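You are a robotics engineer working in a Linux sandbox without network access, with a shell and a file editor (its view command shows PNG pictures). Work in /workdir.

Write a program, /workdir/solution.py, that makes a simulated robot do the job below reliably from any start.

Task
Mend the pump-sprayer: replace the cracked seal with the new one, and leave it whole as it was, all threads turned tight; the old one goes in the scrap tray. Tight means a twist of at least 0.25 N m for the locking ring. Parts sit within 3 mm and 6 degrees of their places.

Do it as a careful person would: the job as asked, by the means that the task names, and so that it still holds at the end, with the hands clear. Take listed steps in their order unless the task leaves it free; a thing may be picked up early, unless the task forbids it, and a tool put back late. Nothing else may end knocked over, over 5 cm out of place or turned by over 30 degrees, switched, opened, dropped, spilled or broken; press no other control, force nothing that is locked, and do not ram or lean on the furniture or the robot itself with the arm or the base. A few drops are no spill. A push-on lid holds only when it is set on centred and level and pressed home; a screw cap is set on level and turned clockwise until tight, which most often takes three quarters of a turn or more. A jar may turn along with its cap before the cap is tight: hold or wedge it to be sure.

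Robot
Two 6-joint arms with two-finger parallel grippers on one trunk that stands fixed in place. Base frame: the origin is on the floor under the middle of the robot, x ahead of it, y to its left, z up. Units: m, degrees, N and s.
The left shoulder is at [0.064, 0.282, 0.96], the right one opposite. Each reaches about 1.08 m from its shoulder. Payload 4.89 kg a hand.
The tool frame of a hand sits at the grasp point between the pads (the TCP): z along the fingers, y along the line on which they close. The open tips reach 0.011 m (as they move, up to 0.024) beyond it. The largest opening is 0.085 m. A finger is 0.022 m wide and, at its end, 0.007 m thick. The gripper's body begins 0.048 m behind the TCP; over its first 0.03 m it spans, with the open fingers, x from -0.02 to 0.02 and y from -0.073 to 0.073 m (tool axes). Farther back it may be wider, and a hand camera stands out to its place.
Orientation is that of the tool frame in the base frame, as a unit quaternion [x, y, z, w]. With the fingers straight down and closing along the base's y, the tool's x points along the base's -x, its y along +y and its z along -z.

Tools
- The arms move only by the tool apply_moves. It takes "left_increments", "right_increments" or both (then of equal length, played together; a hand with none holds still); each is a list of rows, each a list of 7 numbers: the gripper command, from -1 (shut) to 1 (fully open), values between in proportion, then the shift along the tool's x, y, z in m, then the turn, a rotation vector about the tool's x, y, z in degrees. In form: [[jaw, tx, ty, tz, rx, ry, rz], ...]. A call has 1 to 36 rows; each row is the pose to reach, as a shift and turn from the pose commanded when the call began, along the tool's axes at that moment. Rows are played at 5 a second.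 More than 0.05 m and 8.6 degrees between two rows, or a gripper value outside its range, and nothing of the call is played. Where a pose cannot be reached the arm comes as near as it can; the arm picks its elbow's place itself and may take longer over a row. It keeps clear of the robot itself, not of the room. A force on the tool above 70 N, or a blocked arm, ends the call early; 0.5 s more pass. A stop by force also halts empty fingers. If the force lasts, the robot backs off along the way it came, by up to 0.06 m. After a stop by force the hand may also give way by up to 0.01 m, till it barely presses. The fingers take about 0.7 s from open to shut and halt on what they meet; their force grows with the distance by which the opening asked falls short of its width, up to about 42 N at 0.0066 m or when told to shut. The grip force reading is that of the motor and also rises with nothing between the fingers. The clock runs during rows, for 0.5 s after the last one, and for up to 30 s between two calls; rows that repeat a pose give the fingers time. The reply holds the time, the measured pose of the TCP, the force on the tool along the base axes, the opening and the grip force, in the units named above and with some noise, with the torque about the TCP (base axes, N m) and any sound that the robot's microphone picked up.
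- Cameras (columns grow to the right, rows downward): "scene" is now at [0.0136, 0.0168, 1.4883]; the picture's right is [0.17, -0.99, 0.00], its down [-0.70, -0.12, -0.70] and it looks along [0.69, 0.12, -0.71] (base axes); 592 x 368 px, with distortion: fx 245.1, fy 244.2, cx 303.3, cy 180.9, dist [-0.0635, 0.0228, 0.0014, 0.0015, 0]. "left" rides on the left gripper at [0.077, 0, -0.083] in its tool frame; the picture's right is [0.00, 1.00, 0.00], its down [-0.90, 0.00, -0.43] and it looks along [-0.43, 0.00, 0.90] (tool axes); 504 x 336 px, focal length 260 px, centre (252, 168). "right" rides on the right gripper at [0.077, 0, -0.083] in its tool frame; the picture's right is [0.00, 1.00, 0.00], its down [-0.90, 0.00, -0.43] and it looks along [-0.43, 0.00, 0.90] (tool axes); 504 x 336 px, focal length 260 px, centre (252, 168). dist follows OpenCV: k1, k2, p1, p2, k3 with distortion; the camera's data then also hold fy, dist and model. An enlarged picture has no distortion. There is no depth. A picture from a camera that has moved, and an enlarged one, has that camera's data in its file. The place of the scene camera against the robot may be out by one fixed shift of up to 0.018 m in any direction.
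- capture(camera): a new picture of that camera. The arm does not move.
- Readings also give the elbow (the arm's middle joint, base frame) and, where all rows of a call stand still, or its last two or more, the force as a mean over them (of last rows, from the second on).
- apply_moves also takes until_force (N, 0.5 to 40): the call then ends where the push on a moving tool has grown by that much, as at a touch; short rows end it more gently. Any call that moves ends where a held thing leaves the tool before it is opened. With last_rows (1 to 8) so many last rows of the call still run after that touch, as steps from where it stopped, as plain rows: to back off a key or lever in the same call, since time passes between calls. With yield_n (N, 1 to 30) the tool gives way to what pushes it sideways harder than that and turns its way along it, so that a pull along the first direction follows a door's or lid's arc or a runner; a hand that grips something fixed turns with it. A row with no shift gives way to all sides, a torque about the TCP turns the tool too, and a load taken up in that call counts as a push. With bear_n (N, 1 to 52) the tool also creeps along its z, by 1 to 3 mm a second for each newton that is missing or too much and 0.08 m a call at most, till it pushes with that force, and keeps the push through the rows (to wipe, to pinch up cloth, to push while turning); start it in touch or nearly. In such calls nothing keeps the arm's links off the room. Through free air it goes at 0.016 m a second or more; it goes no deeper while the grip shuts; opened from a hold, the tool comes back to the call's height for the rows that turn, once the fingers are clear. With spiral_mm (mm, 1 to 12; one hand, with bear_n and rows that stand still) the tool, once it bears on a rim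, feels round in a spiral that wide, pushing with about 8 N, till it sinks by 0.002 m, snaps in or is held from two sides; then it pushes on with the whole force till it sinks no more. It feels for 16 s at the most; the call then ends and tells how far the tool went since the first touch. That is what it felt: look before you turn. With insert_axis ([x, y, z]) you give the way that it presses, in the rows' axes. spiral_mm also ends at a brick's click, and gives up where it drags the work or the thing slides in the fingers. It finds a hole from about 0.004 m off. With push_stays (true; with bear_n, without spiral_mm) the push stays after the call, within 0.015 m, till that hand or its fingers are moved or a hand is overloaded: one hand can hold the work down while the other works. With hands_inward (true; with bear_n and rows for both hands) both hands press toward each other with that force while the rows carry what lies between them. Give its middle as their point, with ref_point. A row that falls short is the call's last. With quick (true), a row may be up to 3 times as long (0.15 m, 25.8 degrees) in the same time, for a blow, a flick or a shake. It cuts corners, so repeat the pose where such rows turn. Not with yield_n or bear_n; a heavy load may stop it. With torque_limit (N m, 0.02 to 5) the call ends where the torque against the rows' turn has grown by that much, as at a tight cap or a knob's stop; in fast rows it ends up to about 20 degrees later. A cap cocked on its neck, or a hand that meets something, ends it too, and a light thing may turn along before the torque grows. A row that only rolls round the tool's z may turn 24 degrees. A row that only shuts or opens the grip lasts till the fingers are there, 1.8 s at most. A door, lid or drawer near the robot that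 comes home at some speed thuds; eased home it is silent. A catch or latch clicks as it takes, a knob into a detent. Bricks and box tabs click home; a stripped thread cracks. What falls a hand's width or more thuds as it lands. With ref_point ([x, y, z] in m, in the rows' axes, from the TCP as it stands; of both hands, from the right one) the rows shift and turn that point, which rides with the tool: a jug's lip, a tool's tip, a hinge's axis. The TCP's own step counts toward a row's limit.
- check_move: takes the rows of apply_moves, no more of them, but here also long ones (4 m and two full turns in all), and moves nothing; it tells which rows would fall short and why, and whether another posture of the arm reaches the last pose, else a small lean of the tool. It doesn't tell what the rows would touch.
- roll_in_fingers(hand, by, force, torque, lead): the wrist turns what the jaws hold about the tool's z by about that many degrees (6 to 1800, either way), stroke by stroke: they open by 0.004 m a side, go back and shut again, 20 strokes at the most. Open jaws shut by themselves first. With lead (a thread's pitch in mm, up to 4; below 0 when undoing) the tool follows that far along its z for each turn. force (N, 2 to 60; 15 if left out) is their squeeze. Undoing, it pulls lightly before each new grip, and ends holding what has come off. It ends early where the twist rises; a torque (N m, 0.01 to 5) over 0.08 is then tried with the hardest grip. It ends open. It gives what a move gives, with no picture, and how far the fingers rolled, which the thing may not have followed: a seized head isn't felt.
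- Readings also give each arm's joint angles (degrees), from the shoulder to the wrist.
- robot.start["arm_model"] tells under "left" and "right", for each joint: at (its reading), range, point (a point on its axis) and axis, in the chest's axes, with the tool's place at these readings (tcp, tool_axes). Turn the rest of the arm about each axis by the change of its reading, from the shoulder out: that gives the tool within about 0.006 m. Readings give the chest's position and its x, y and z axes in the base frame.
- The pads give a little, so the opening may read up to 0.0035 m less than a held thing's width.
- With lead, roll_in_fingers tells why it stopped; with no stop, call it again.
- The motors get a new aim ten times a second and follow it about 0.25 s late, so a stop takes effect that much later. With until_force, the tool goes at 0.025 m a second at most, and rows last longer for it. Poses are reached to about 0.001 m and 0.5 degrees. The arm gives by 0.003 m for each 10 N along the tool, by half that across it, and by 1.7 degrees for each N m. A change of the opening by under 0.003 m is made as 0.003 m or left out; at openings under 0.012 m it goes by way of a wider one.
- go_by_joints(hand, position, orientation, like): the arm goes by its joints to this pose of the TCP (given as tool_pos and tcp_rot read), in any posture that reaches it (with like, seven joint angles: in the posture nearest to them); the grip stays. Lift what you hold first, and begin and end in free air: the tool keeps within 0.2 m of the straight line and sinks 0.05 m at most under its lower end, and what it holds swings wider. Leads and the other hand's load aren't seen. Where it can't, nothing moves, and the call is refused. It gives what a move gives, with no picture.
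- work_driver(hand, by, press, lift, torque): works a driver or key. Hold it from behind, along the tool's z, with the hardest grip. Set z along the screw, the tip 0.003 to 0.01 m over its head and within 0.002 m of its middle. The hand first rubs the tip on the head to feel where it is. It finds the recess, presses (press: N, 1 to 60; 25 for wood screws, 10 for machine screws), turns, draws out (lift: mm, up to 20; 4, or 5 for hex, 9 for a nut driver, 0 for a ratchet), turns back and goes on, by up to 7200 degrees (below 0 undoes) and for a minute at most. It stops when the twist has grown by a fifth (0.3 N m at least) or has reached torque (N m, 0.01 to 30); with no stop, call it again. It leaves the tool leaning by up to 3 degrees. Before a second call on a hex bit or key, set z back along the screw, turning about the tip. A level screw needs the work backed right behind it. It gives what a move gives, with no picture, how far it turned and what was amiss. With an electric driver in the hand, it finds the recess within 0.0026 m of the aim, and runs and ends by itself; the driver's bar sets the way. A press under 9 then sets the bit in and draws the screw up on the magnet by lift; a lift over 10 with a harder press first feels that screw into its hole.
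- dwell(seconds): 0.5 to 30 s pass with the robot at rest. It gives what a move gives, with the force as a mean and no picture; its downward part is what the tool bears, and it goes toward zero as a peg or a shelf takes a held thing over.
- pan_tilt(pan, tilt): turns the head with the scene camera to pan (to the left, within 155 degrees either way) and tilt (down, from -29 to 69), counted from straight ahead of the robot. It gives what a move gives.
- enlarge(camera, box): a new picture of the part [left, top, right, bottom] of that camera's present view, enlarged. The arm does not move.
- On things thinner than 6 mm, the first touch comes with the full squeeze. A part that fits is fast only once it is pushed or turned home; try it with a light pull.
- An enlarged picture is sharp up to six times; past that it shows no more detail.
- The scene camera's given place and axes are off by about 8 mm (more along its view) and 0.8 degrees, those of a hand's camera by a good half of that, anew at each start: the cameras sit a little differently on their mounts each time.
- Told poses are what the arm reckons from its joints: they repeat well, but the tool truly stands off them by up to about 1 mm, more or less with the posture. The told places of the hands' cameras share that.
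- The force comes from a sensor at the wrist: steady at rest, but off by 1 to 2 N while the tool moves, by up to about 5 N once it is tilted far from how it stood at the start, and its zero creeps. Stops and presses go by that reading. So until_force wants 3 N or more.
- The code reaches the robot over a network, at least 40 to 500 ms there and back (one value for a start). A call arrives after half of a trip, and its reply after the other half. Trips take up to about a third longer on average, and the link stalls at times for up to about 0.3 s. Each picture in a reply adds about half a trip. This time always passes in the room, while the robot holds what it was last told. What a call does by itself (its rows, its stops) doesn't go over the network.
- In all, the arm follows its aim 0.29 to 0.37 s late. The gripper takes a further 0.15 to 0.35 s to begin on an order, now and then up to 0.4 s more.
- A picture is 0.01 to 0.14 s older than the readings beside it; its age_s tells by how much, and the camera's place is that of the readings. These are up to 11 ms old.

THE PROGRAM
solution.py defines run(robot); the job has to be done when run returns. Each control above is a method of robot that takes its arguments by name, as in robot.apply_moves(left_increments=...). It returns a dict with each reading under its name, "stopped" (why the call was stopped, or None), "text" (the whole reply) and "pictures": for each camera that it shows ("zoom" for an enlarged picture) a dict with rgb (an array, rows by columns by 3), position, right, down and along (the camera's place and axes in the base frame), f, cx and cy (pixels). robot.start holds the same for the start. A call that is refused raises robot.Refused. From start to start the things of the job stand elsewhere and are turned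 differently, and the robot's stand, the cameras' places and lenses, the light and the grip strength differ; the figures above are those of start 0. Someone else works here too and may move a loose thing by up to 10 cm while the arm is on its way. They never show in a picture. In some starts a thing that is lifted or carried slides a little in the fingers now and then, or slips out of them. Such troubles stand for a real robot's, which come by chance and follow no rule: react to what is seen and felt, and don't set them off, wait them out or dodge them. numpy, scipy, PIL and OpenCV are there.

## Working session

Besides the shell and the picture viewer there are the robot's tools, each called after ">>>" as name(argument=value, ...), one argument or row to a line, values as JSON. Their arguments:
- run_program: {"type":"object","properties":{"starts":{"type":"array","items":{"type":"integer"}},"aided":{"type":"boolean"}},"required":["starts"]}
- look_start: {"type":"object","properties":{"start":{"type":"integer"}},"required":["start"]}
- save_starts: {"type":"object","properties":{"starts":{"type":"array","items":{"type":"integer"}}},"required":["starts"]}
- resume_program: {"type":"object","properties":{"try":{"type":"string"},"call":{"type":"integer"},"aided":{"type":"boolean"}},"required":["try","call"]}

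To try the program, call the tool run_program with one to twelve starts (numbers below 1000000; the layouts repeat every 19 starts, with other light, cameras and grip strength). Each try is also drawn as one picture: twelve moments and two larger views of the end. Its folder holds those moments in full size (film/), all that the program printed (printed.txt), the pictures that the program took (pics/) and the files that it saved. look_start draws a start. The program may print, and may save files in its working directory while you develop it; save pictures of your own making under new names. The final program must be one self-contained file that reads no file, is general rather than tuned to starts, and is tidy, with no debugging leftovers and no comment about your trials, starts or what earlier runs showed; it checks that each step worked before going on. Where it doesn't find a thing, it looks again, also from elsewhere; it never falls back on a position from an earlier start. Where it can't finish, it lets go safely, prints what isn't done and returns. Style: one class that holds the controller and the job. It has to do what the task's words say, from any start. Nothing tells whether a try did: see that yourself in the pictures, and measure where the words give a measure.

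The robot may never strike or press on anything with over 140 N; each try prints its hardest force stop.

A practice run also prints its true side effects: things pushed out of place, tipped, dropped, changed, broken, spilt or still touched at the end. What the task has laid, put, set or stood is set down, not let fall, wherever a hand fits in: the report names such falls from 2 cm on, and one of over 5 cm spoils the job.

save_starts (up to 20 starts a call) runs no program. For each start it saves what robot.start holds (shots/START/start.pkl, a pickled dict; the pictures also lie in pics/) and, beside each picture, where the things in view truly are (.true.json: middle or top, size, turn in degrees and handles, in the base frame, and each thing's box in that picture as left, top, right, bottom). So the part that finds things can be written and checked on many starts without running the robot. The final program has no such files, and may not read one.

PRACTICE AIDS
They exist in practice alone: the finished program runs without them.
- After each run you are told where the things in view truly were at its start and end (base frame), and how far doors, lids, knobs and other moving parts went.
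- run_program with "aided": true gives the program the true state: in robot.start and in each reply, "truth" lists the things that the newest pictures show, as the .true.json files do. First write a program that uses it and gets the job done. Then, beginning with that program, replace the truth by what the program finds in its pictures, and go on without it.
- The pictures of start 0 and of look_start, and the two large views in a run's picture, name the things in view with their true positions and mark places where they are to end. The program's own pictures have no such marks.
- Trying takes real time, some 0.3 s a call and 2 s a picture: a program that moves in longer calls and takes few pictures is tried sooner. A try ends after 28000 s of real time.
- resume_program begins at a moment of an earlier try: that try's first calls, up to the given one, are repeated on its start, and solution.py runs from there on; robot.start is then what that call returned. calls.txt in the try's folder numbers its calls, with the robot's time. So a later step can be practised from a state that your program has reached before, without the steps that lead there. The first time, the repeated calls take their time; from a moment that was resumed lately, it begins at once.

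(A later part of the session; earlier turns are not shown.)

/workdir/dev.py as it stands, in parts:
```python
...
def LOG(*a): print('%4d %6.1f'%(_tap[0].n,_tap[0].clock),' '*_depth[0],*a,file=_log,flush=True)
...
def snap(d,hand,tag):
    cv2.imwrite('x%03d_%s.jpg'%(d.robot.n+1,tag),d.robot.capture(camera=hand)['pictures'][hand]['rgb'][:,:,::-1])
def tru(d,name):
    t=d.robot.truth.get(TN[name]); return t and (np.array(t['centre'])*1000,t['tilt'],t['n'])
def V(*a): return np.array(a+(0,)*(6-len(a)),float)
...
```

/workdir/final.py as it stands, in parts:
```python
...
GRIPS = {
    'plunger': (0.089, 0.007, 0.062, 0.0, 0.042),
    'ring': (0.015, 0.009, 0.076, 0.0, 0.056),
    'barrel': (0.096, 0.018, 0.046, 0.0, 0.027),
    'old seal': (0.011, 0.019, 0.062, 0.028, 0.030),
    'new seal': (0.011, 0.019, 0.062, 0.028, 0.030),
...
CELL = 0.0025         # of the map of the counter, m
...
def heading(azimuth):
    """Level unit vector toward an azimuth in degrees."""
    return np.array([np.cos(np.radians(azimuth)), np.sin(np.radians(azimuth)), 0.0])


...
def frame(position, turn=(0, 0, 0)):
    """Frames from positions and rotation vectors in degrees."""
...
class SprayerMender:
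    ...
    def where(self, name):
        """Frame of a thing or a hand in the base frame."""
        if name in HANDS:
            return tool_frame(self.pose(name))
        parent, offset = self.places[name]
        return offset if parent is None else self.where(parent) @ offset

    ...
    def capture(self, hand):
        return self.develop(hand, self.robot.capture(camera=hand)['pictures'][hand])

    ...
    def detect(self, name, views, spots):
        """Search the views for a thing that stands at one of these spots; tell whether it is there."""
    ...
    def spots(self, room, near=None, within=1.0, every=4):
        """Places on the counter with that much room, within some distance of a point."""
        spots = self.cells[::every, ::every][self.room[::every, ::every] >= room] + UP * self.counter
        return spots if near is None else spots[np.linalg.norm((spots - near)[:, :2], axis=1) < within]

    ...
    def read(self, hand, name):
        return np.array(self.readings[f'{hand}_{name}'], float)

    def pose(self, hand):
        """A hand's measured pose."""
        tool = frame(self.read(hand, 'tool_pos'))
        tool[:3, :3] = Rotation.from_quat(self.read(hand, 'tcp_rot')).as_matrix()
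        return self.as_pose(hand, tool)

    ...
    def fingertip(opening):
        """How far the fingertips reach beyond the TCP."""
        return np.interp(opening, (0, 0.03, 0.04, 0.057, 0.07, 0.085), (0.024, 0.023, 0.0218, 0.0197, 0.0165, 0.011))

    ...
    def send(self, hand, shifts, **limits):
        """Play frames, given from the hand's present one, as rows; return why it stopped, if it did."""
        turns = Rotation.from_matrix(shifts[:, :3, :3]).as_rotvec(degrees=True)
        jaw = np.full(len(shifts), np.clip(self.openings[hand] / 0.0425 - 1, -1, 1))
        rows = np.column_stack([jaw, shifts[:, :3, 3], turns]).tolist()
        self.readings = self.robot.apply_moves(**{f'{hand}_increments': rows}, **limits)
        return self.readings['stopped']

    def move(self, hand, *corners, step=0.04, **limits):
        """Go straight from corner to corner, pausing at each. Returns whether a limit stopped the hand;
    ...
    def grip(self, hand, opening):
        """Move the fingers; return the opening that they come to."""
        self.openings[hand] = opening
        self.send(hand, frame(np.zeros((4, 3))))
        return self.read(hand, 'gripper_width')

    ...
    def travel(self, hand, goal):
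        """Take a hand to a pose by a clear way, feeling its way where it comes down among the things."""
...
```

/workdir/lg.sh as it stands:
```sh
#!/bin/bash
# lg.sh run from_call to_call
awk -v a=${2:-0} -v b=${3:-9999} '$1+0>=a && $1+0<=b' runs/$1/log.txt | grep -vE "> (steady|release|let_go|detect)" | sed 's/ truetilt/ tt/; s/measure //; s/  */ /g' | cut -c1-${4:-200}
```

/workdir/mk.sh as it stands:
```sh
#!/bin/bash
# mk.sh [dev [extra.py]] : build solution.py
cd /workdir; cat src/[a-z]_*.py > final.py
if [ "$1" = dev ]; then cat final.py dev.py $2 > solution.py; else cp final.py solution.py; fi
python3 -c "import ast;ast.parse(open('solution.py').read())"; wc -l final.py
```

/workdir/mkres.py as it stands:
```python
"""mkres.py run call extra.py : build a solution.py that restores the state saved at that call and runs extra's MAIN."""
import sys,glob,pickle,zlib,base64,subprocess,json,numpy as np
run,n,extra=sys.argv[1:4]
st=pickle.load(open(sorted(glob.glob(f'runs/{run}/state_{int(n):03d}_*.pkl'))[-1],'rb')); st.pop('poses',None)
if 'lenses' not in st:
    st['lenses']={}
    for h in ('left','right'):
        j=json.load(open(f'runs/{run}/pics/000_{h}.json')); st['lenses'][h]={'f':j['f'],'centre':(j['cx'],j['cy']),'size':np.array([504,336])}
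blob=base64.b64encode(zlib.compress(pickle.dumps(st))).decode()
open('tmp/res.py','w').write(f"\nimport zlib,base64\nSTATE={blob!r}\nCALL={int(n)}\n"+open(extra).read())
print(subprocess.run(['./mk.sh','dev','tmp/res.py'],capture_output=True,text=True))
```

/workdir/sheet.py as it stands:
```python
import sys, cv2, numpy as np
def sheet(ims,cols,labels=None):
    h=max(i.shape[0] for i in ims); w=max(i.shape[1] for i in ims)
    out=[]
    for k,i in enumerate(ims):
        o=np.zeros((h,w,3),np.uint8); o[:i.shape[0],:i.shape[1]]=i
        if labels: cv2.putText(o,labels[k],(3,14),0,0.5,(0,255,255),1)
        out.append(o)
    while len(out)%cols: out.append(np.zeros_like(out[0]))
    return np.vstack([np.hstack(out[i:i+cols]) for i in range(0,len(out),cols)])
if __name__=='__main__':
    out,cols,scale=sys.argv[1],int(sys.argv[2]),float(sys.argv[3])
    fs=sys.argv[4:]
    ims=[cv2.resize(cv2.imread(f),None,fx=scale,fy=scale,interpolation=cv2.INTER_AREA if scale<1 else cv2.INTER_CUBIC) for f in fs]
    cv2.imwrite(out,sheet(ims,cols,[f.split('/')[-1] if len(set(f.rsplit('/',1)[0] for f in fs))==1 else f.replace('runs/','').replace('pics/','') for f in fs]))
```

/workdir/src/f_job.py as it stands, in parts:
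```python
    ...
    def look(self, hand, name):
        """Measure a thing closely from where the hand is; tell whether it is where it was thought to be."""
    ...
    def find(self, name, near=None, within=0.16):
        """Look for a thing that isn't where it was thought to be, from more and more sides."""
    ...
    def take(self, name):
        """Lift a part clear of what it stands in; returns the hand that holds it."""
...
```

>>> run_program(
  starts=[228,229,230,232,236,237,238,239,240,243],
  aided=true,
)

```text
start 228: the program ran to its end; ended at 871 s after 313 calls; force stops 0; side effects: none; picture: runs/037_start228/film.png
truly, at the start (base frame, m): pump sprayer tank middle [0.627, 0.055, 0.985], turned -60.0 degrees; new seal middle [0.535, 0.038, 0.917], turned 116.0 degrees; pump barrel middle [0.625, 0.058, 1.036], turned -60.0 degrees; pump plunger middle [0.625, 0.058, 1.069], turned -60.0 degrees; locking ring middle [0.625, 0.058, 1.061], turned -60.0 degrees; scrap top [0.411, 0.131, 0.914], turned -67.0 degrees; parts block middle [0.497, 0.257, 0.935], turned -45.0 degrees; scrap tray middle [0.411, 0.131, 0.922], turned -67.0 degrees
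truly, at the end (base frame, m): pump sprayer tank middle [0.626, 0.054, 0.985], turned -59.0 degrees; pump barrel middle [0.625, 0.057, 1.036], turned -15.0 degrees; pump plunger middle [0.624, 0.057, 1.069], turned -59.0 degrees; locking ring middle [0.624, 0.057, 1.061], turned -106.0 degrees; cracked seal middle [0.411, 0.131, 0.921], turned -52.0 degrees; scrap top [0.41, 0.131, 0.914], turned -67.0 degrees; parts block middle [0.497, 0.257, 0.935], turned -45.0 degrees
truly, parts that move: sink unit cupboard door turns from 0 (shut) to 94 (open) degrees: 0 at the start, 0 to 0 on the way, 0 at the end
The sprayer has its new seal and is whole again; the old seal is in the tray.

start 229: the program ran to its end; ended at 837 s after 338 calls; force stops 0; side effects: none; picture: runs/037_start229/film.png
truly, at the start (base frame, m): pump sprayer tank middle [0.679, -0.061, 0.985], turned -70.0 degrees; new seal middle [0.557, -0.116, 0.917], turned 121.0 degrees; pump barrel middle [0.678, -0.057, 1.036], turned -70.0 degrees; pump plunger middle [0.678, -0.057, 1.069], turned -70.0 degrees; locking ring middle [0.678, -0.057, 1.061], turned -70.0 degrees; scrap top [0.434, 0.041, 0.914], turned -69.0 degrees; parts block middle [0.532, 0.151, 0.935], turned -45.0 degrees; scrap tray middle [0.434, 0.041, 0.922], turned -69.0 degrees
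truly, at the end (base frame, m): pump sprayer tank middle [0.679, -0.062, 0.985], turned -70.0 degrees; pump barrel middle [0.678, -0.059, 1.036], turned -41.0 degrees; pump plunger middle [0.678, -0.059, 1.069], turned -68.0 degrees; locking ring middle [0.678, -0.059, 1.061], turned 27.0 degrees; cracked seal middle [0.434, 0.041, 0.921], turned -54.0 degrees; scrap top [0.434, 0.041, 0.914], turned -69.0 degrees
truly, parts that move: sink unit cupboard door turns from 0 (shut) to 94 (open) degrees: 0 at the start, 0 to 0 on the way, 0 at the end
Trying again: the barrel does not come free.
The sprayer has its new seal and is whole again; the old seal is in the tray.

start 230: the program ran to its end; ended at 821 s after 311 calls; force stops 0; side effects: none; picture: runs/037_start230/film.png
truly, at the start (base frame, m): pump sprayer tank middle [0.659, 0.006, 0.985], turned 0.0 degrees; new seal middle [0.568, -0.039, 0.917], turned 171.0 degrees; pump barrel middle [0.655, 0.006, 1.036], turned 0.0 degrees; pump plunger middle [0.655, 0.006, 1.069], turned 0.0 degrees; locking ring middle [0.655, 0.006, 1.061], turned 0.0 degrees; scrap top [0.41, 0.115, 0.914], turned -56.0 degrees; parts block middle [0.497, 0.257, 0.935], turned -45.0 degrees; scrap tray middle [0.41, 0.115, 0.922], turned -56.0 degrees; leaflet middle [0.787, 0.287, 1.043], turned -39.0 degrees
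truly, at the end (base frame, m): pump sprayer tank middle [0.659, 0.006, 0.985], turned 0.0 degrees; pump barrel middle [0.654, 0.005, 1.036], turned -32.0 degrees; pump plunger middle [0.654, 0.005, 1.069], turned 0.0 degrees; locking ring middle [0.655, 0.006, 1.061], turned 66.0 degrees; cracked seal middle [0.41, 0.113, 0.921], turned -71.0 degrees; scrap top [0.41, 0.115, 0.914], turned -56.0 degrees; parts block middle [0.497, 0.257, 0.935], turned -45.0 degrees
truly, parts that move: sink unit cupboard door turns from 0 (shut) to 94 (open) degrees: 0 at the start, 0 to 0 on the way, 0 at the end
The sprayer has its new seal and is whole again; the old seal is in the tray.

start 232: the program ran to its end; ended at 979 s after 358 calls; force stops 0; side effects: none; picture: runs/037_start232/film.png
truly, at the start (base frame, m): pump sprayer tank middle [0.731, -0.029, 0.985], turned -24.0 degrees; new seal middle [0.703, -0.101, 0.917], turned 157.0 degrees; pump barrel middle [0.728, -0.028, 1.036], turned -24.0 degrees; pump plunger middle [0.728, -0.028, 1.069], turned -24.0 degrees; locking ring middle [0.728, -0.028, 1.061], turned -24.0 degrees; scrap top [0.506, -0.071, 0.914], turned -48.0 degrees; parts block middle [0.532, 0.151, 0.935], turned -45.0 degrees; scrap tray middle [0.506, -0.071, 0.922], turned -48.0 degrees
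truly, at the end (base frame, m): pump sprayer tank middle [0.733, -0.031, 0.985], turned -24.0 degrees; pump barrel middle [0.73, -0.029, 1.036], turned 3.0 degrees; pump plunger middle [0.73, -0.029, 1.069], turned -24.0 degrees; locking ring middle [0.73, -0.029, 1.061], turned 43.0 degrees; cracked seal middle [0.506, -0.071, 0.921], turned -93.0 degrees; scrap top [0.506, -0.071, 0.914], turned -48.0 degrees
truly, parts that move: sink unit cupboard door turns from 0 (shut) to 94 (open) degrees: 0 at the start, 0 to 0 on the way, 0 at the end
Trying again: the barrel does not come free.
The sprayer has its new seal and is whole again; the old seal is in the tray.

start 236: the program ran to its end; ended at 782 s after 316 calls; force stops 0; side effects: none; picture: runs/037_start236/film.png
truly, at the start (base frame, m): pump sprayer tank middle [0.602, 0.027, 0.985], turned -43.0 degrees; new seal middle [0.59, -0.058, 0.917], turned 157.0 degrees; pump barrel middle [0.599, 0.029, 1.036], turned -43.0 degrees; pump plunger middle [0.599, 0.029, 1.069], turned -43.0 degrees; locking ring middle [0.599, 0.029, 1.061], turned -43.0 degrees; scrap top [0.405, 0.014, 0.914], turned -44.0 degrees; scrap tray middle [0.405, 0.014, 0.922], turned -44.0 degrees; parts block middle [0.426, 0.257, 0.935], turned -45.0 degrees
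truly, at the end (base frame, m): pump sprayer tank middle [0.599, 0.038, 0.985], turned -46.0 degrees; pump barrel middle [0.596, 0.04, 1.036], turned -78.0 degrees; pump plunger middle [0.597, 0.04, 1.069], turned -31.0 degrees; locking ring middle [0.596, 0.04, 1.061], turned 20.0 degrees; cracked seal middle [0.405, 0.011, 0.921], turned -45.0 degrees; scrap top [0.406, 0.014, 0.914], turned -44.0 degrees; parts block middle [0.427, 0.257, 0.935], turned -45.0 degrees
truly, parts that move: sink unit cupboard door turns from 0 (shut) to 94 (open) degrees: 0 at the start, 0 to 0 on the way, 0 at the end
The sprayer has its new seal and is whole again; the old seal is in the tray.

start 237: the program ran to its end; ended at 810 s after 309 calls; force stops 0; side effects: none; picture: runs/037_start237/film.png
truly, at the start (base frame, m): pump sprayer tank middle [0.691, -0.178, 0.985], turned -30.0 degrees; new seal middle [0.615, -0.136, 0.917], turned 128.0 degrees; pump barrel middle [0.688, -0.176, 1.036], turned -30.0 degrees; pump plunger middle [0.688, -0.176, 1.069], turned -30.0 degrees; locking ring middle [0.688, -0.176, 1.061], turned -30.0 degrees; scrap top [0.451, 0.02, 0.914], turned -47.0 degrees; scrap tray middle [0.451, 0.02, 0.922], turned -47.0 degrees; parts block middle [0.497, 0.186, 0.935], turned -45.0 degrees
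truly, at the end (base frame, m): pump sprayer tank middle [0.69, -0.178, 0.985], turned -32.0 degrees; pump barrel middle [0.688, -0.175, 1.036], turned -98.0 degrees; pump plunger middle [0.687, -0.175, 1.069], turned -25.0 degrees; locking ring middle [0.687, -0.176, 1.061], turned 79.0 degrees; cracked seal middle [0.451, 0.018, 0.921], turned -47.0 degrees; scrap top [0.451, 0.02, 0.914], turned -47.0 degrees
truly, parts that move: sink unit cupboard door turns from 0 (shut) to 94 (open) degrees: 0 at the start, 0 to 0 on the way, 0 at the end
The sprayer has its new seal and is whole again; the old seal is in the tray.

start 238: the program ran to its end; ended at 856 s after 307 calls; force stops 0; side effects: none; picture: runs/037_start238/film.png
truly, at the start (base frame, m): pump sprayer tank middle [0.689, 0.033, 0.985], turned -41.0 degrees; new seal middle [0.624, -0.146, 0.917], turned 137.0 degrees; pump barrel middle [0.686, 0.035, 1.036], turned -41.0 degrees; pump plunger middle [0.686, 0.035, 1.069], turned -41.0 degrees; locking ring middle [0.686, 0.035, 1.061], turned -41.0 degrees; scrap top [0.466, -0.027, 0.914], turned -65.0 degrees; parts block middle [0.497, 0.186, 0.935], turned -45.0 degrees; scrap tray middle [0.466, -0.027, 0.922], turned -65.0 degrees
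truly, at the end (base frame, m): pump sprayer tank middle [0.686, 0.033, 0.985], turned -41.0 degrees; pump barrel middle [0.684, 0.036, 1.036], turned -88.0 degrees; pump plunger middle [0.683, 0.036, 1.069], turned -41.0 degrees; locking ring middle [0.684, 0.035, 1.061], turned 54.0 degrees; cracked seal middle [0.465, -0.028, 0.921], turned -79.0 degrees; scrap top [0.466, -0.027, 0.914], turned -65.0 degrees
truly, parts that move: sink unit cupboard door turns from 0 (shut) to 94 (open) degrees: 0 at the start, 0 to 0 on the way, 0 at the end
The sprayer has its new seal and is whole again; the old seal is in the tray.

start 239: the program ran to its end; ended at 862 s after 311 calls; force stops 0; side effects: none; picture: runs/037_start239/film.png
truly, at the start (base frame, m): pump sprayer tank middle [0.514, 0.126, 0.985], turned -48.0 degrees; new seal middle [0.501, 0.038, 0.917], turned 121.0 degrees; pump barrel middle [0.512, 0.128, 1.036], turned -48.0 degrees; pump plunger middle [0.512, 0.128, 1.069], turned -48.0 degrees; locking ring middle [0.512, 0.128, 1.061], turned -48.0 degrees; scrap top [0.332, 0.101, 0.914], turned -26.0 degrees; scrap tray middle [0.332, 0.101, 0.922], turned -26.0 degrees; parts block middle [0.426, 0.257, 0.935], turned -45.0 degrees
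truly, at the end (base frame, m): pump sprayer tank middle [0.516, 0.126, 0.985], turned -49.0 degrees; pump barrel middle [0.514, 0.128, 1.036], turned -6.0 degrees; pump plunger middle [0.514, 0.129, 1.069], turned -50.0 degrees; locking ring middle [0.514, 0.129, 1.061], turned -88.0 degrees; cracked seal middle [0.331, 0.1, 0.921], turned -62.0 degrees; scrap top [0.332, 0.101, 0.914], turned -27.0 degrees; parts block middle [0.426, 0.257, 0.935], turned -45.0 degrees
truly, parts that move: sink unit cupboard door turns from 0 (shut) to 94 (open) degrees: 0 at the start, 0 to 0 on the way, 0 at the end
The sprayer has its new seal and is whole again; the old seal is in the tray.

start 240: the program ran to its end; ended at 1011 s after 366 calls; force stops 0; side effects: ps seal on the floor; picture: runs/037_start240/film.png
truly, at the start (base frame, m): pump sprayer tank middle [0.776, -0.062, 0.985], turned -97.0 degrees; new seal middle [0.648, -0.076, 0.917], turned 110.0 degrees; pump barrel middle [0.777, -0.059, 1.036], turned -96.0 degrees; pump plunger middle [0.777, -0.059, 1.069], turned -97.0 degrees; locking ring middle [0.777, -0.059, 1.061], turned -97.0 degrees; scrap top [0.524, 0.033, 0.914], turned -48.0 degrees; parts block middle [0.568, 0.257, 0.935], turned -45.0 degrees; scrap tray middle [0.524, 0.033, 0.922], turned -48.0 degrees
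truly, at the end (base frame, m): pump sprayer tank middle [0.7, 0.09, 0.985], turned -81.0 degrees; new seal middle [-1.196, -0.093, 0.022], turned 171.0 degrees; pump barrel middle [0.589, 0.277, 0.967], turned -46.0 degrees; pump plunger middle [0.548, 0.237, 0.964], turned -76.0 degrees; locking ring middle [0.579, 0.14, 0.925], turned -105.0 degrees; cracked seal middle [0.525, 0.034, 0.921], turned -93.0 degrees; scrap top [0.524, 0.033, 0.914], turned -48.0 degrees
truly, parts that move: sink unit cupboard door turns from 0 (shut) to 94 (open) degrees: 0 at the start, 0 to 0 on the way, 0 at the end
Trying again: the left hand was stopped: stopped in row 27 (left hand): the held thing left the tool; the commanded pose is now the measured one.
Trying again: the new seal is nowhere to be seen.
Trying again: the new seal is nowhere to be seen.
Trying again: the new seal is nowhere to be seen.
Trying again: the new seal is nowhere to be seen.
Trying again: the new seal is nowhere to be seen.
Stopped: the new seal is nowhere to be seen. Not done: new seal to the tank, barrel to the tank, ring to the tank, plunger to the tank.

start 243: the program ran to its end; ended at 775 s after 286 calls; force stops 0; side effects: none; picture: runs/037_start243/film.png
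truly, at the start (base frame, m): pump sprayer tank middle [0.691, 0.024, 0.985], turned 10.0 degrees; new seal middle [0.703, -0.077, 0.917], turned 143.0 degrees; pump barrel middle [0.687, 0.023, 1.036], turned 10.0 degrees; pump plunger middle [0.687, 0.023, 1.069], turned 10.0 degrees; locking ring middle [0.687, 0.023, 1.061], turned 10.0 degrees; scrap top [0.448, 0.046, 0.914], turned -44.0 degrees; parts block middle [0.568, 0.186, 0.935], turned -45.0 degrees; scrap tray middle [0.448, 0.046, 0.922], turned -44.0 degrees
truly, at the end (base frame, m): pump sprayer tank middle [0.653, 0.062, 0.985], turned -109.0 degrees; new seal middle [0.703, -0.077, 0.917], turned 143.0 degrees; pump barrel middle [0.591, 0.206, 0.967], turned 170.0 degrees; pump plunger middle [0.555, 0.162, 0.964], turned -100.0 degrees; locking ring middle [0.761, 0.019, 0.925], turned 16.0 degrees; cracked seal middle [0.653, 0.065, 1.061], turned -110.0 degrees; scrap top [0.448, 0.046, 0.914], turned -44.0 degrees
Trying again: the old seal is no longer in the hand.
Trying again: the old seal is no longer in the hand.
Trying again: the old seal is no longer in the hand.
Trying again: the old seal is no longer in the hand.
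Trying again: the old seal is no longer in the hand.
Trying again: the old seal is no longer in the hand.
Stopped: the old seal is no longer in the hand. Not done: old seal to the tray, new seal to the tank, barrel to the tank, ring to the tank, plunger to the tank.
```

```bash
cd /workdir; tail -qn1 runs/037_*/log.txt; n=$(grep -m1 "transfer old seal" runs/037_start243/log.txt | awk '{print $1}'); ./lg.sh 037_start243 $n $((n+16)) 170; echo; n=$(grep -m1 "transfer new seal" runs/037_start240/log.txt | awk '{print $1}'); ./lg.sh 037_start240 $n $((n+17)) 170 | head -22; echo; grep -h "grip left 0.028" runs/037_*/log.txt runs/034_*/log.txt| awk '{printf "%s/%s ", $7,$9}'
```

```text
 313  871.2  END cpu 72 mem 337
 338  837.0  END cpu 78 mem 330
 311  820.6  END cpu 73 mem 326
 358  979.0  END cpu 83 mem 321
 316  781.7  END cpu 74 mem 328
 309  809.5  END cpu 73 mem 314
 307  855.9  END cpu 74 mem 326
 311  862.1  END cpu 73 mem 331
 366 1011.1  END cpu 237 mem 322
 286  774.6  END cpu 89 mem 326
 143 395.7 block on None: ok e0.89 c0.95 at [568.7 186.8 910.5] lean 0.0 moved [ 0.6 0.5 -0. ] err [0.7 0.8 0.5] tt 0 
 143 395.7 barrel on block: ok e0.95 c0.94 at [588.5 207.9 916.1] lean 0.4 moved [ 0.1 0.6 -0.5] err [0.4 0.6 1.1] tt 0 rel [28.9 0.7 5.6] 
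 143 395.7 > transfer old seal tray
 143 395.7 > take old seal
 143 395.7 > grasp left old seal
 143 395.7 travel left [ 654.1 65. 1129.4 234.3 0. -0. ]
 145 401.7 guarded left free short [-0.1 -0.1 0.6] z 1130.0 F [ 0.3 1.1 -0.8]
 146 401.7 tank on None: ok e0.63 c0.85 at [654.6 64.9 911.2] lean 0.0 moved [-0.3 0.1 0.5] err [ 0.3 -0.4 1.2] tt 0 yawerr -0.7 p0.72 
 146 401.7 old seal on tank: ok e0.94 c0.92 at [ 654.9 65.5 1053.4] lean 1.1 moved [ 1.1 0.5 -1.5] err [ 1. 0.6 -0.6] tt 0 rel [ -0.7 0.1 142.1] 
 148 406.6 guarded left free short [ 0.4 -0.3 0.3] z 1083.7 F [ 0. 1.1 -0.4]
 149 406.6 tank on None: ok e0.66 c0.86 at [654.5 65.1 911.2] lean 0.0 moved [-0. 0.2 -0. ] err [ 0.3 -0.2 1.2] tt 0 yawerr -0.7 p0.75 
 149 406.6 old seal on tank: ok e0.83 c0.94 at [ 655.2 65.9 1053.2] lean 0.7 moved [ 0.3 0.2 -0.2] err [ 1.2 0.9 -0.8] tt 0 rel [ -1. 0.3 142. ] 
 151 411.5 grip left 0.028 -> 0.0336 N 4.8 F [-0.8 1.4 0.9]
 151 411.5 lift [0.0, 0.0, 30.0]
 152 414.9 guarded left free short [-0.2 -0.1 -1. ] z 1113.0 F [ 0.8 1.1 -1.2]
 152 414.9 RAISE take RuntimeError('the old seal is no longer in the hand')
 152 414.9 > review
 152 414.9 travel left [ 592.3 102.2 1270.7 149.2 0. 0. ]
 154 419.7 travel left [ 592.3 102.2 1270.7 74.2 0. 0. ]
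 156 423.1 travel left [ 523.7 143.2 1270.7 119.2 -22. 0. ]
 158 425.8 travel left [ 420.6 204.7 1230.7 149.2 20. 0. ]

 160 434.1 tray on None: ok e0.66 c0.85 at [524.4 33.6 909.7] lean 0.0 moved [ 0.6 -0.5 -0.7] err [0.4 0.6 0.2] tt 0 
 160 434.1 old seal on tray: ok e0.76 c0.84 at [525.7 34.3 911.1] lean 0.2 moved [ 1.3 0.9 -2.5] err [ 0.7 0.3 -2.9] tt 0 rel [-0.3 -1.5 1.4] 
 160 434.1 > transfer new seal tank
 160 434.1 > take new seal
 160 434.1 > grasp left new seal
 160 434.1 travel left [647.5 -75.5 985. 189.7 0. 0. ]
 162 446.3 guarded left free short [-0.6 0.1 -0.1] z 984.9 F [-0.6 0.1 -0.5]
 163 446.3 new seal on None: ok e0.99 c1.00 at [647.7 -75.7 909.3] lean 1.4 moved [ 0.2 -0.2 -0.6] err [-0.1 0.3 -0.7] tt 0 
 165 451.0 guarded left free short [-0.1 -0.2 0.3] z 939.6 F [-0.7 0.9 0.3]
 166 451.0 new seal on None: ok e0.94 c0.96 at [648.1 -75.5 908.6] lean 0.3 moved [ 0.4 0.3 -0.8] err [ 0.1 0.6 -1.4] tt 0 
 168 455.6 grip left 0.028 -> 0.0303 N 8.9 F [-1.8 0. 4.7]
 168 455.6 lift [0.0, 0.0, 30.0]
 169 458.3 guarded left free short [ 0.5 0.5 -1.7] z 969.3 F [-1. -0.2 -0.2]
 170 458.3 new seal on left: ok e0.94 c1.00 at [647.7 -75.3 938.4] lean 1.4 moved [-0.9 -0.4 1.6] err [-0.1 -0.3 0.4] tt 0 rel [ 0.8 0.2 30.9] w 30.3 N 8.9
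 170 458.3 > set_down left new seal tank
 170 458.3 travel left [ 723.6 97.7 1114.6 189. 1.7 -0.2]
 171 464.5 !! apply_moves ['heard: thud', 'stopped in row 27 (left hand): the held thing left the tool; the commanded pose is now the measured one']
 171 464.5 RAISE set_down RuntimeError('the left hand was stopped: stopped in row 27 (left hand): the held thing left the tool; the commanded pose is now the measured one
 171 464.5 > review
 171 464.5 travel left [ 612.3 138.3 1269.7 153. 0. 0. ]
 172 469.7 !! apply_moves ['heard: thud, thud, thud']
 173 469.7 travel left [ 612.3 138.3 1269.7 78. 0. 0. ]

0.03/9.5 0.0308/10.7 0.0304/8.1 0.0308/9.0 0.0307/8.4 0.0307/9.2 0.0312/8.0 0.032/8.4 0.0304/7.6 0.0296/10.3 0.0312/8.9 0.0312/8.8 0.0304/8.6 0.0313/8.8 0.0307/9.6 0.0312/9.6 0.0303/8.3 0.0303/8.9 0.0336/4.8 0.0284/0.0 0.0281/0.3 0.0284/0.5 0.0284/0.0 0.0281/0.0 0.0312/8.2 0.0308/7.6 0.0316/8.5 0.0311/7.9 0.0308/8.7 0.0312/8.7 0.0308/7.9 0.0308/8.5 0.0307/9.0 0.0307/9.9 0.0307/9.9 0.0304/8.8 0.0304/9.3 
```

```bash
cd /workdir; for s in 229 232; do grep -A8 "> draw_barrel" runs/037_start$s/log.txt | sed 's/  */ /g' | cut -c1-170 | head -12; echo; done; grep -h -A4 "> draw_barrel" runs/037_*/log.txt | grep "lift \[" | grep -v "40.0" | awk '{printf "%s %s | ", $4,$5}'
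```

```text
 124 340.6 > draw_barrel
 124 340.6 lift [0.0, 0.0, 40.0]
 125 343.9 guarded left free short [-0.2 -0.2 -0.5] z 1139.2 F [-0.5 0. -0.4]
 126 343.9 measure old seal on tank: ok e0.86 c0.99 at [ 641.5 -12. 1054.4] lean 0.1 moved [0.2 0.1 0. ] err [-0.5 -1. 0.4] truetilt 0 rel [ -0. 0.2 144. ] 
 126 343.9 lift [-1.25, 0.87, 0.0]
 127 345.5 guarded left free short [ 0.1 0.2 -0.1] z 1139.1 F [-0.5 -0.2 -0.3]
 127 345.5 lift [0.0, 0.0, 54.54]
 128 349.4 guarded left free short [-0.7 -0.2 -0.3] z 1193.3 F [-0.5 -0.5 -0.7]
 129 349.4 measure old seal on tank: FAIL e0.30 c-1.00 at [ 641.5 -12. 1054.4] lean 0.1 moved [0. 0. 0.] err [ 0.5 -1. -32.6] truetilt 0 rel [ -0. 0.2 144. ] 
--
 152 404.3 > draw_barrel
 152 404.3 lift [0.0, 0.0, 40.0]

 138 406.5 > draw_barrel
 138 406.5 lift [0.0, 0.0, 40.0]
 139 410.0 guarded left free short [-0.3 0. 0. ] z 1140.2 F [-0.6 0.5 -0.7]
 140 410.0 measure old seal on tank: ok e0.92 c1.00 at [ 703.1 97.2 1055.7] lean 0.2 moved [-0.2 1. 0.1] err [0.1 0.2 1.7] truetilt 0 rel [ -1. 0.2 144.1] 
 140 410.0 lift [-0.33, 1.45, 0.0]
 141 411.9 guarded left free short [ 0.8 -0.7 0. ] z 1140.2 F [-0.5 -0.2 -0.3]
 141 411.9 lift [0.0, 0.0, 55.03]
 142 415.9 guarded left free short [-1.1 0.2 0.2] z 1195.4 F [-0.2 0.6 -0.9]
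 143 415.9 measure old seal on tank: FAIL e0.28 c-1.00 at [ 703.1 97.2 1055.7] lean 0.2 moved [0. 0. 0.] err [ 0.1 0.2 -44.3] truetilt 0 rel [ -1. 0.2 144.1] 
--
 167 482.3 > draw_barrel
 167 482.3 lift [0.0, 0.0, 40.0]

[1.09, 0.43, | [-1.25, 0.87, | [-0.24, -0.42, | [0.11, 0.72, | [-0.33, 1.45, | [-0.93, -0.81, | [1.08, -0.22, | [-0.45, 1.37, | [1.28, -0.26, | [0.35, 0.38, | [1.32, 0.39, | [0.04, 0.57, | 
```

```bash
cd /workdir; ./lg.sh 037_start243 163 180 170 | grep -vE "travel|tray|block|ring|new seal"; ls runs/037_start243/m1[4-8]*oldseal*; python3 sheet.py tmp/a.png 3 1 $(ls runs/037_start243/m1[4-9]*oldseal* | head -6)
```

```text
 165 439.8 tank on None: ok e0.68 c0.89 at [654.7 64.4 912.7] lean 0.0 moved [ 0.1 -0.7 1.5] err [ 0.5 -0.9 2.7] tt 0 yawerr 0.2 p0.65 
 165 439.8 old seal on None: FAIL e0.26 c-1.00 at [ 655. 65.8 1082.2] lean 0.6 moved [0. 0. 0.] err [ 1.1 0.9 28.2] tt 0 
 165 439.8 old seal on None: FAIL e0.49 c-1.00 at [579.2 61.9 910.7] lean 0.0 moved [0. 0. 0.] err [ -74.8 -3.1 -143.3] tt 0 
 165 439.8 old seal on None: ok e0.50 c0.64 at [508.6 136.2 910.9] lean 0.0 moved [1.4 2.9 0.2] err [-145.4 71.2 -143.1] tt 0 
 165 439.8 > take old seal
 165 439.8 > grasp left old seal
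 167 463.9 guarded left free short [0.2 0.6 0.4] z 986.0 F [0.4 1.6 0. ]
 168 463.9 old seal on None: ok e0.58 c0.77 at [508.9 137.4 911.2] lean 1.9 moved [0.3 1.2 0.3] err [-144.9 72.5 -142.8] tt 0 
 170 468.6 guarded left free short [-0.2 0.4 0.1] z 941.0 F [ 0. 1.6 -0.7]
 171 468.6 old seal on None: ok e0.55 c0.63 at [509. 138.4 911.4] lean 3.8 moved [0.1 0.9 0.2] err [-144.6 73.6 -142.6] tt 0 
 173 472.3 grip left 0.028 -> 0.0284 N 0.0 F [ 0.2 1.9 -0.9]
 173 472.3 lift [0.0, 0.0, 30.0]
 174 475.0 guarded left free short [-0.1 0.1 -0.2] z 969.7 F [ 0.6 1.9 -1.3]
 174 475.0 RAISE take RuntimeError('the old seal is no longer in the hand')
 174 475.0 > review
runs/037_start243/m146_oldseal.jpg
runs/037_start243/m149_oldseal.jpg
runs/037_start243/m165_oldseal.jpg
runs/037_start243/m165_oldseal_FAIL.jpg
runs/037_start243/m168_oldseal.jpg
runs/037_start243/m171_oldseal.jpg
runs/037_start243/m187_oldseal.jpg
```

View /workdir/tmp/a.png

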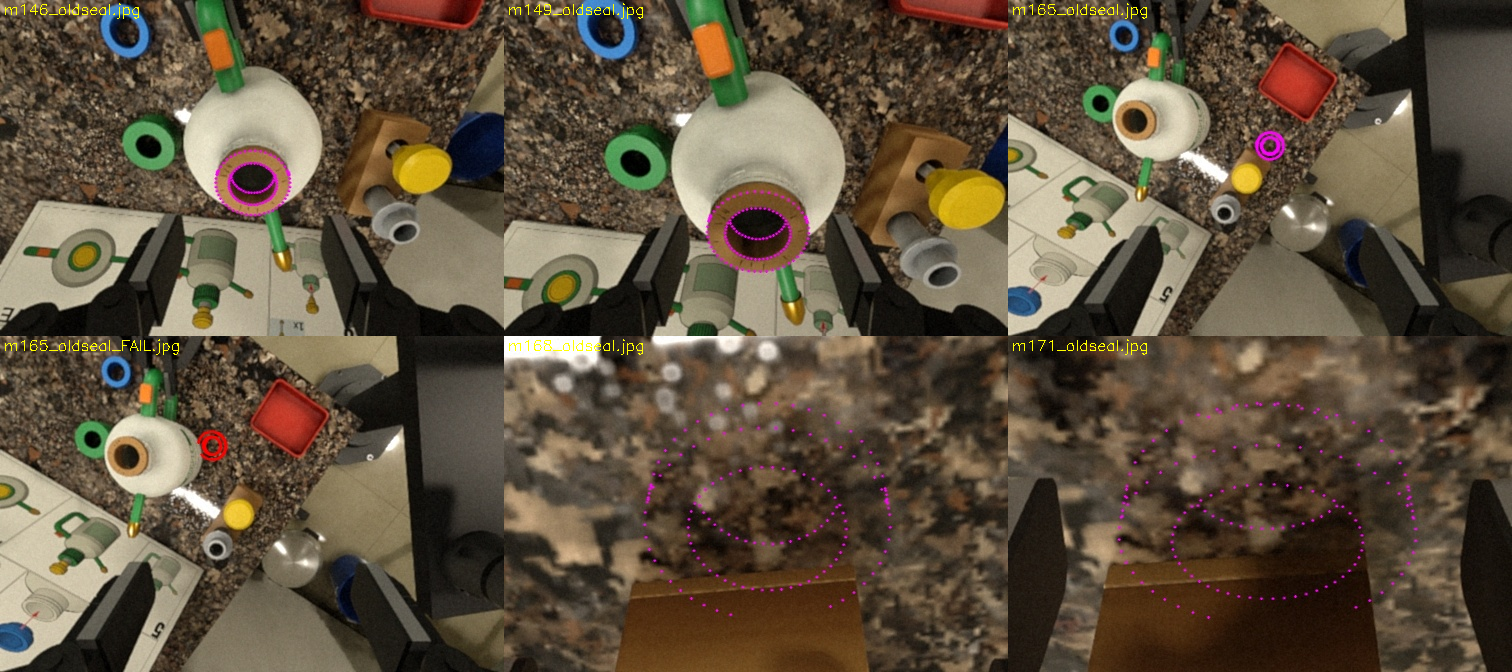

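```bash
cd /workdir; cat > tmp/x8.py <<'EOF'
def shake(d,h,amp,n=3):
    for ax in (0,1,2):
        sh=np.zeros((4*n+2,3))
        sh[:4*n,ax]=np.tile((amp,0,-amp,0) if ax<2 else (-amp,0,-amp,0),n)
        st=d.send(h,frame(sh))
        if st or not (d.read(h,'finger_force')>0.7): return 'LOST ax%d %s'%(ax,(st or '')[:60])
    return None
def MAIN(d):
    h='left'; name='new seal'
    for ask,tipz in ((.028,.007),(.040,.007),(.036,.007),(.032,.007),(.020,.007),(.028,.002),(.036,.002),(0,.002),('wall',.007),('wall',.002)):
        LOG('=====',ask,tipz)
        d.openings[h]=.062
        c=d.where(name)[:3,3]
        d.travel(h,V(c[0],c[1],d.counter+.08,190))
        if not d.look(h,name):
            v=[d.capture(h)]
            if not d.detect(name,v,d.spots(CELL,c,.12)): d.find(name)
            c=d.where(name)[:3,3]; d.travel(h,V(c[0],c[1],d.counter+.08,190)); d.look(h,name)
        c=d.where(name)[:3,3]; LOG(tru(d,name))
        if ask=='wall':
            d.grip(h,.026); p=V(*(c+heading(190+90)*.017)[:2],d.counter+tipz+.024,190)
        else: p=V(c[0],c[1],d.counter+tipz+d.fingertip(ask),190)
        d.move(h,p+V(0,0,.03)); d.move(h,p,step=.005,until_force=7)
        w=d.grip(h,0 if ask=='wall' else ask); d.grip(h,0 if ask=='wall' else ask)
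        d.move(h,p+V(0,0,.015),step=.004)
        snap(d,h,'held'); t0=tru(d,name); z0=t0[0][2]-d.pose(h)[2]*1000
        LOG('held rel z %.1f'%z0,t0,d.read(h,'gripper_width'),d.read(h,'finger_force'))
        for amp in (.012,.025,.045):
            r=shake(d,h,amp); d.robot.capture(camera=h); t=tru(d,name)
            LOG('shake',amp,r,'rel z %.1f tilt %s'%(t[0][2]-d.pose(h)[2]*1000,t[1]),'w %.1f N %.1f'%(d.read(h,'gripper_width')*1000,d.read(h,'finger_force')))
            if r: break
        if not r: d.move(h,p,step=.004,until_force=5)
        d.grip(h,.026 if ask=='wall' else .062); d.move(h,d.pose(h)+V(0,0,.04))
EOF
python3 mkres.py 037_start240 160 tmp/x8.py
```

```text
CompletedProcess(args=['./mk.sh', 'dev', 'tmp/res.py'], returncode=0, stdout='1466 final.py\n', stderr='')
```

>>> resume_program(
  try="037_start240",
  call=160,
  aided=true,
)

```text
start 240: the program ran to its end; ended at 918 s after 229 calls; force stops 0; side effects: ps seal is still touched; picture: runs/038_start240/film.png
truly, at the start (base frame, m): pump sprayer tank middle [0.776, -0.062, 0.985], turned -97.0 degrees; new seal middle [0.648, -0.076, 0.917], turned 110.0 degrees; pump barrel middle [0.777, -0.059, 1.036], turned -96.0 degrees; pump plunger middle [0.777, -0.059, 1.069], turned -97.0 degrees; locking ring middle [0.777, -0.059, 1.061], turned -97.0 degrees; scrap top [0.524, 0.033, 0.914], turned -48.0 degrees; parts block middle [0.568, 0.257, 0.935], turned -45.0 degrees; scrap tray middle [0.524, 0.033, 0.922], turned -48.0 degrees
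truly, at the end (base frame, m): pump sprayer tank middle [0.7, 0.09, 0.985], turned -81.0 degrees; new seal middle [0.358, 0.472, 1.29], turned 104.0 degrees; pump barrel middle [0.589, 0.277, 0.967], turned -46.0 degrees; pump plunger middle [0.548, 0.237, 0.964], turned -76.0 degrees; locking ring middle [0.579, 0.14, 0.925], turned -105.0 degrees; cracked seal middle [0.525, 0.034, 0.921], turned -93.0 degrees; scrap top [0.524, 0.033, 0.914], turned -48.0 degrees; scrap tray middle [0.524, 0.033, 0.922], turned -48.0 degrees
truly, parts that move: sink unit cupboard door turns from 0 (shut) to 94 (open) degrees: 0 at the start, 0 to 0 on the way, 0 at the end
Traceback (most recent call last):
  File "solution.py", line 1548, in run
    try: MAIN(d)
         ~~~~^^^
  File "solution.py", line 1572, in MAIN
    if not d.detect(name,v,d.spots(CELL,c,.12)): d.find(name)
                                                 ~~~~~~^^^^^^
  File "solution.py", line 1530, in g
    r=f(s,*a,**k)
  File "solution.py", line 956, in find
    raise RuntimeError(f'the {name} is nowhere to be seen')
RuntimeError: the new seal is nowhere to be seen
```

```bash
cd /workdir; ./lg.sh 038_start240 100 900 170 | grep -E "=====|held|shake|FAIL|!!|Error"
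```

```text
 161 435.4 ===== 0.028 0.007
 170 456.9 held rel z -23.9 (array([647., -76., 929.]), 1, 170) 0.0303 9.3
 174 467.6 shake 0.012 None rel z -24.6 tilt 1 w 30.3 N 8.9
 178 478.4 shake 0.025 None rel z -24.3 tilt 1 w 30.0 N 9.1
 182 489.3 shake 0.045 None rel z -23.7 tilt 1 w 30.0 N 8.7
 185 494.9 ===== 0.04 0.007
 193 506.1 held rel z -36.5 (array([648., -75., 917.]), 0, 193) 0.0396 0.1
 195 509.7 shake 0.012 LOST ax0 rel z -36.8 tilt 0 w 39.6 N 0.1
 197 513.4 ===== 0.036 0.007
 205 524.5 held rel z -23.0 (array([648., -75., 930.]), 1, 205) 0.0369 2.3
 209 535.3 shake 0.012 None rel z -23.3 tilt 1 w 36.9 N 2.4
 213 546.1 shake 0.025 None rel z -22.3 tilt 1 w 36.9 N 2.8
 217 556.9 shake 0.045 None rel z -22.2 tilt 1 w 36.9 N 2.6
 220 562.4 ===== 0.032 0.007
 228 574.5 held rel z -23.3 (array([648., -75., 930.]), 1, 228) 0.0333 5.3
 232 585.3 shake 0.012 None rel z -23.5 tilt 1 w 33.3 N 5.8
 236 596.1 shake 0.025 None rel z -23.7 tilt 1 w 33.3 N 5.0
 238 602.5 !! apply_moves ['stopped in row 11 (left hand): the held thing left the tool; the commanded pose is now the measured one']
 239 602.5 shake 0.045 LOST ax1 stopped in row 11 (left hand): the held thing left the tool; rel z -36.3 tilt 0 w 30.9 N 0.0
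 241 606.3 ===== 0.02 0.007
 243 607.7 new seal on None: FAIL e0.26 c-1.00 at [648.1 -74.7 908. ] lean 0.9 moved [0. 0. 0.] err [-2.8 18.4 -2. ] tt 0 
 252 619.4 held rel z -24.5 (array([651., -93., 928.]), 1, 252) 0.0252 22.2
 256 630.1 shake 0.012 None rel z -24.8 tilt 1 w 25.2 N 22.2
 260 640.9 shake 0.025 None rel z -24.6 tilt 1 w 25.2 N 21.8
 262 646.7 !! apply_moves ['stopped in row 8 (left hand): the held thing left the tool; the commanded pose is now the measured one']
 263 646.7 shake 0.045 LOST ax1 stopped in row 8 (left hand): the held thing left the tool; rel z -35.9 tilt 0 w 20.1 N 0.2
 265 650.3 ===== 0.028 0.002
 267 652.3 new seal on None: FAIL e0.09 c-1.00 at [651.2 -92.7 908.6] lean 1.3 moved [0. 0. 0.] err [ 4.3 -22.7 -1.4] tt 0 
 276 664.0 held rel z -18.6 (array([647., -69., 930.]), 0, 276) 0.0303 8.7
 280 674.8 shake 0.012 None rel z -18.8 tilt 0 w 30.3 N 8.8
 284 685.6 shake 0.025 None rel z -19.1 tilt 0 w 30.3 N 8.3
 288 696.4 shake 0.045 None rel z -19.2 tilt 1 w 30.3 N 8.5
 291 702.0 ===== 0.036 0.002
 299 713.0 held rel z -17.3 (array([647., -69., 931.]), 0, 299) 0.0372 2.5
 303 723.8 shake 0.012 None rel z -17.4 tilt 0 w 37.2 N 2.6
 307 734.6 shake 0.025 None rel z -17.8 tilt 0 w 37.2 N 2.3
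 311 745.4 shake 0.045 None rel z -18.6 tilt 0 w 37.2 N 2.8
 314 751.2 ===== 0 0.002
 322 762.4 held rel z -19.1 (array([643., -69., 931.]), 0, 322) 0.0249 24.0
 326 773.1 shake 0.012 None rel z -19.2 tilt 0 w 24.9 N 24.6
 330 783.9 shake 0.025 None rel z -18.6 tilt 0 w 24.9 N 24.5
 334 794.7 shake 0.045 None rel z -16.2 tilt 0 w 24.9 N 24.4
 337 800.5 ===== wall 0.007
 346 813.6 held rel z -24.0 (array([644., -71., 931.]), 0, 346) 0.012 25.9
 350 824.4 shake 0.012 None rel z -23.9 tilt 0 w 12.0 N 25.6
 354 835.2 shake 0.025 None rel z -23.6 tilt 0 w 11.7 N 26.0
 358 846.0 shake 0.045 None rel z -23.3 tilt 0 w 11.7 N 25.4
 361 851.5 ===== wall 0.002
 363 852.9 new seal on None: FAIL e0.00 c-1.00 at [643.4 -69.4 907.7] lean 0.7 moved [0. 0. 0.] err [ 7.5 -41.3 -56.3] tt 0 
 364 852.9 new seal on None: FAIL e0.47 c-1.00 at [661.9 -2.7 909.7] lean 0.0 moved [0. 0. 0.] err [ 25.9 25.3 -55.3] tt 0 
 364 852.9 new seal on None: FAIL e0.11 c-1.00 at [651.5 37.1 909.7] lean 0.0 moved [0. 0. 0.] err [ 15.5 65.1 -55.3] tt 0 
 364 852.9 new seal on None: FAIL e0.49 c-1.00 at [673.5 -9. 909.7] lean 0.0 moved [0. 0. 0.] err [ 37.5 19. -55.3] tt 0 
 368 863.6 new seal on None: FAIL e0.00 c-1.00 at [ 700. -100. 909.7] lean 0.0 moved [0. 0. 0.] err [ 117. -100. -342.3] tt 0 
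 368 863.6 new seal on None: FAIL e0.00 c-1.00 at [700. -50. 909.7] lean 0.0 moved [0. 0. 0.] err [ 117. -50. -342.3] tt 0 
 368 863.6 new seal on None: FAIL e0.00 c-1.00 at [690. 40. 909.7] lean 0.0 moved [0. 0. 0.] err [ 107. 40. -342.3] tt 0 
 370 867.5 new seal on None: FAIL e0.00 c-1.00 at [675.9 72.3 909.7] lean 0.0 moved [0. 0. 0.] err [ 154.9 -22.7 -343.3] tt 22 
 370 867.5 new seal on None: FAIL e0.00 c-1.00 at [806.6 73.4 909.7] lean 0.0 moved [0. 0. 0.] err [ 285.6 -21.6 -343.3] tt 22 
 370 867.5 new seal on None: FAIL e0.00 c-1.00 at [691.5 88.9 909.7] lean 0.0 moved [0. 0. 0.] err [ 170.5 -6.1 -343.3] tt 22 
 372 871.9 new seal on None: FAIL e0.17 c-1.00 at [836.3 64.1 909.7] lean 0.0 moved [0. 0. 0.] err [ 418.3 -123.9 -302.3] tt 20 
 372 871.9 new seal on None: FAIL e0.00 c-1.00 at [676.1 72.2 909.7] lean 0.0 moved [0. 0. 0.] err [ 258.1 -115.8 -302.3] tt 20 
 372 871.9 new seal on None: FAIL e0.13 c-1.00 at [848.9 46.2 909.7] lean 0.0 moved [0. 0. 0.] err [ 430.9 -141.8 -302.3] tt 20 
 374 878.0 new seal on None: FAIL e0.00 c-1.00 at [676. 72.4 909.7] lean 0.0 moved [0. 0. 0.] err [ 171. 7.4 -343.3] tt 0 
 374 878.0 new seal on None: FAIL e0.00 c-1.00 at [799.3 90.3 909.7] lean 0.0 moved [0. 0. 0.] err [ 294.3 25.3 -343.3] tt 0 
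 374 878.0 new seal on None: FAIL e0.43 c-1.00 at [963.2 -44.3 909.7] lean 0.0 moved [0. 0. 0.] err [ 458.2 -109.3 -343.3] tt 0 
 376 882.6 new seal on None: FAIL e0.41 c-1.00 at [991.3 -54.6 909.7] lean 0.0 moved [0. 0. 0.] err [ 568.3 -143.6 -343.3] tt 15 
 376 882.6 new seal on None: FAIL e0.00 c-1.00 at [675.9 72.2 909.7] lean 0.0 moved [0. 0. 0.] err [ 252.9 -16.8 -343.3] tt 15 
 376 882.6 new seal on None: FAIL e0.00 c-1.00 at [799. 90. 909.7] lean 0.0 moved [0. 0. 0.] err [ 376. 1. -343.3] tt 15 
 381 896.1 new seal on None: FAIL e0.00 c-1.00 at [490. -40. 909.7] lean 0.0 moved [0. 0. 0.] err [ 132. -512. -373.3] tt 0 
 381 896.1 new seal on None: FAIL e0.00 c-1.00 at [500. -0. 909.7] lean 0.0 moved [0. 0. 0.] err [ 142. -472. -373.3] tt 0 
 381 896.1 new seal on None: FAIL e0.00 c-1.00 at [530. -70. 909.7] lean 0.0 moved [0. 0. 0.] err [ 172. -542. -373.3] tt 0 
 383 900.2 new seal on None: FAIL e0.00 c-1.00 at [450. 10. 909.7] lean 0.0 moved [0. 0. 0.] err [ 92. -462. -373.3] tt 0 
 383 900.2 new seal on None: FAIL e0.00 c-1.00 at [480. -30. 909.7] lean 0.0 moved [0. 0. 0.] err [ 122. -502. -373.3] tt 0 
 383 900.2 new seal on None: FAIL e0.00 c-1.00 at [480. 40. 909.7] lean 0.0 moved [0. 0. 0.] err [ 122. -432. -373.3] tt 0 
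 385 905.5 new seal on None: FAIL e0.00 c-1.00 at [420. 40. 909.7] lean 0.0 moved [0. 0. 0.] err [ 62. -432. -373.3] tt 0 
 385 905.5 new seal on None: FAIL e0.00 c-1.00 at [440. 80. 909.7] lean 0.0 moved [0. 0. 0.] err [ 82. -392. -373.3] tt 0 
 385 905.5 new seal on None: FAIL e0.00 c-1.00 at [450. 10. 909.7] lean 0.0 moved [0. 0. 0.] err [ 92. -462. -373.3] tt 0 
 387 912.1 new seal on None: FAIL e0.00 c-1.00 at [380. 80. 909.7] lean 0.0 moved [0. 0. 0.] err [ 22. -392. -373.3] tt 0 
 387 912.1 new seal on None: FAIL e0.00 c-1.00 at [400. 120. 909.7] lean 0.0 moved [0. 0. 0.] err [ 42. -352. -373.3] tt 0 
 387 912.1 new seal on None: FAIL e0.00 c-1.00 at [410. 50. 909.7] lean 0.0 moved [0. 0. 0.] err [ 52. -422. -373.3] tt 0 
 389 917.6 new seal on None: FAIL e0.27 c-1.00 at [373.1 213.1 909.7] lean 0.0 moved [0. 0. 0.] err [ 15.1 -258.9 -373.3] tt 0 
 389 917.6 new seal on None: FAIL e0.27 c-1.00 at [369.5 208.4 909.7] lean 0.0 moved [0. 0. 0.] err [ 11.5 -263.6 -373.3] tt 0 
 389 917.6 new seal on None: FAIL e0.30 c-1.00 at [389.6 222.6 909.7] lean 0.0 moved [0. 0. 0.] err [ 31.6 -249.4 -373.3] tt 0 
 389 917.6 RAISE find RuntimeError('the new seal is nowhere to be seen')
```

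```bash
cd /workdir; cat > tmp/x9.py <<'EOF'
def MAIN(d):
    h='left'; name='new seal'
    GRIPS[name]=GRIP
    d.take(name); p=d.pose(h)
    top=V(p[0],p[1],1.16,p[3]); far=V(.7236,.0977,1.16,p[3])
    for k in range(4):
        for g in (top,far,top,p):
            d.move(h,g); d.robot.capture(camera=h); t=tru(d,name)
            LOG('rel',t[0]-d.pose(h)[:3]*1000,t[1],'w %.1f N %.1f'%(d.read(h,'gripper_width')*1000,d.read(h,'finger_force')))
EOF
(echo "GRIP=(0.011, 0.019, 0.062, 0.028, 0.030)"; cat tmp/x9.py) > tmp/x9a.py; python3 mkres.py 037_start240 160 tmp/x9a.py
```

```text
CompletedProcess(args=['./mk.sh', 'dev', 'tmp/res.py'], returncode=0, stdout='1466 final.py\n', stderr='')
```

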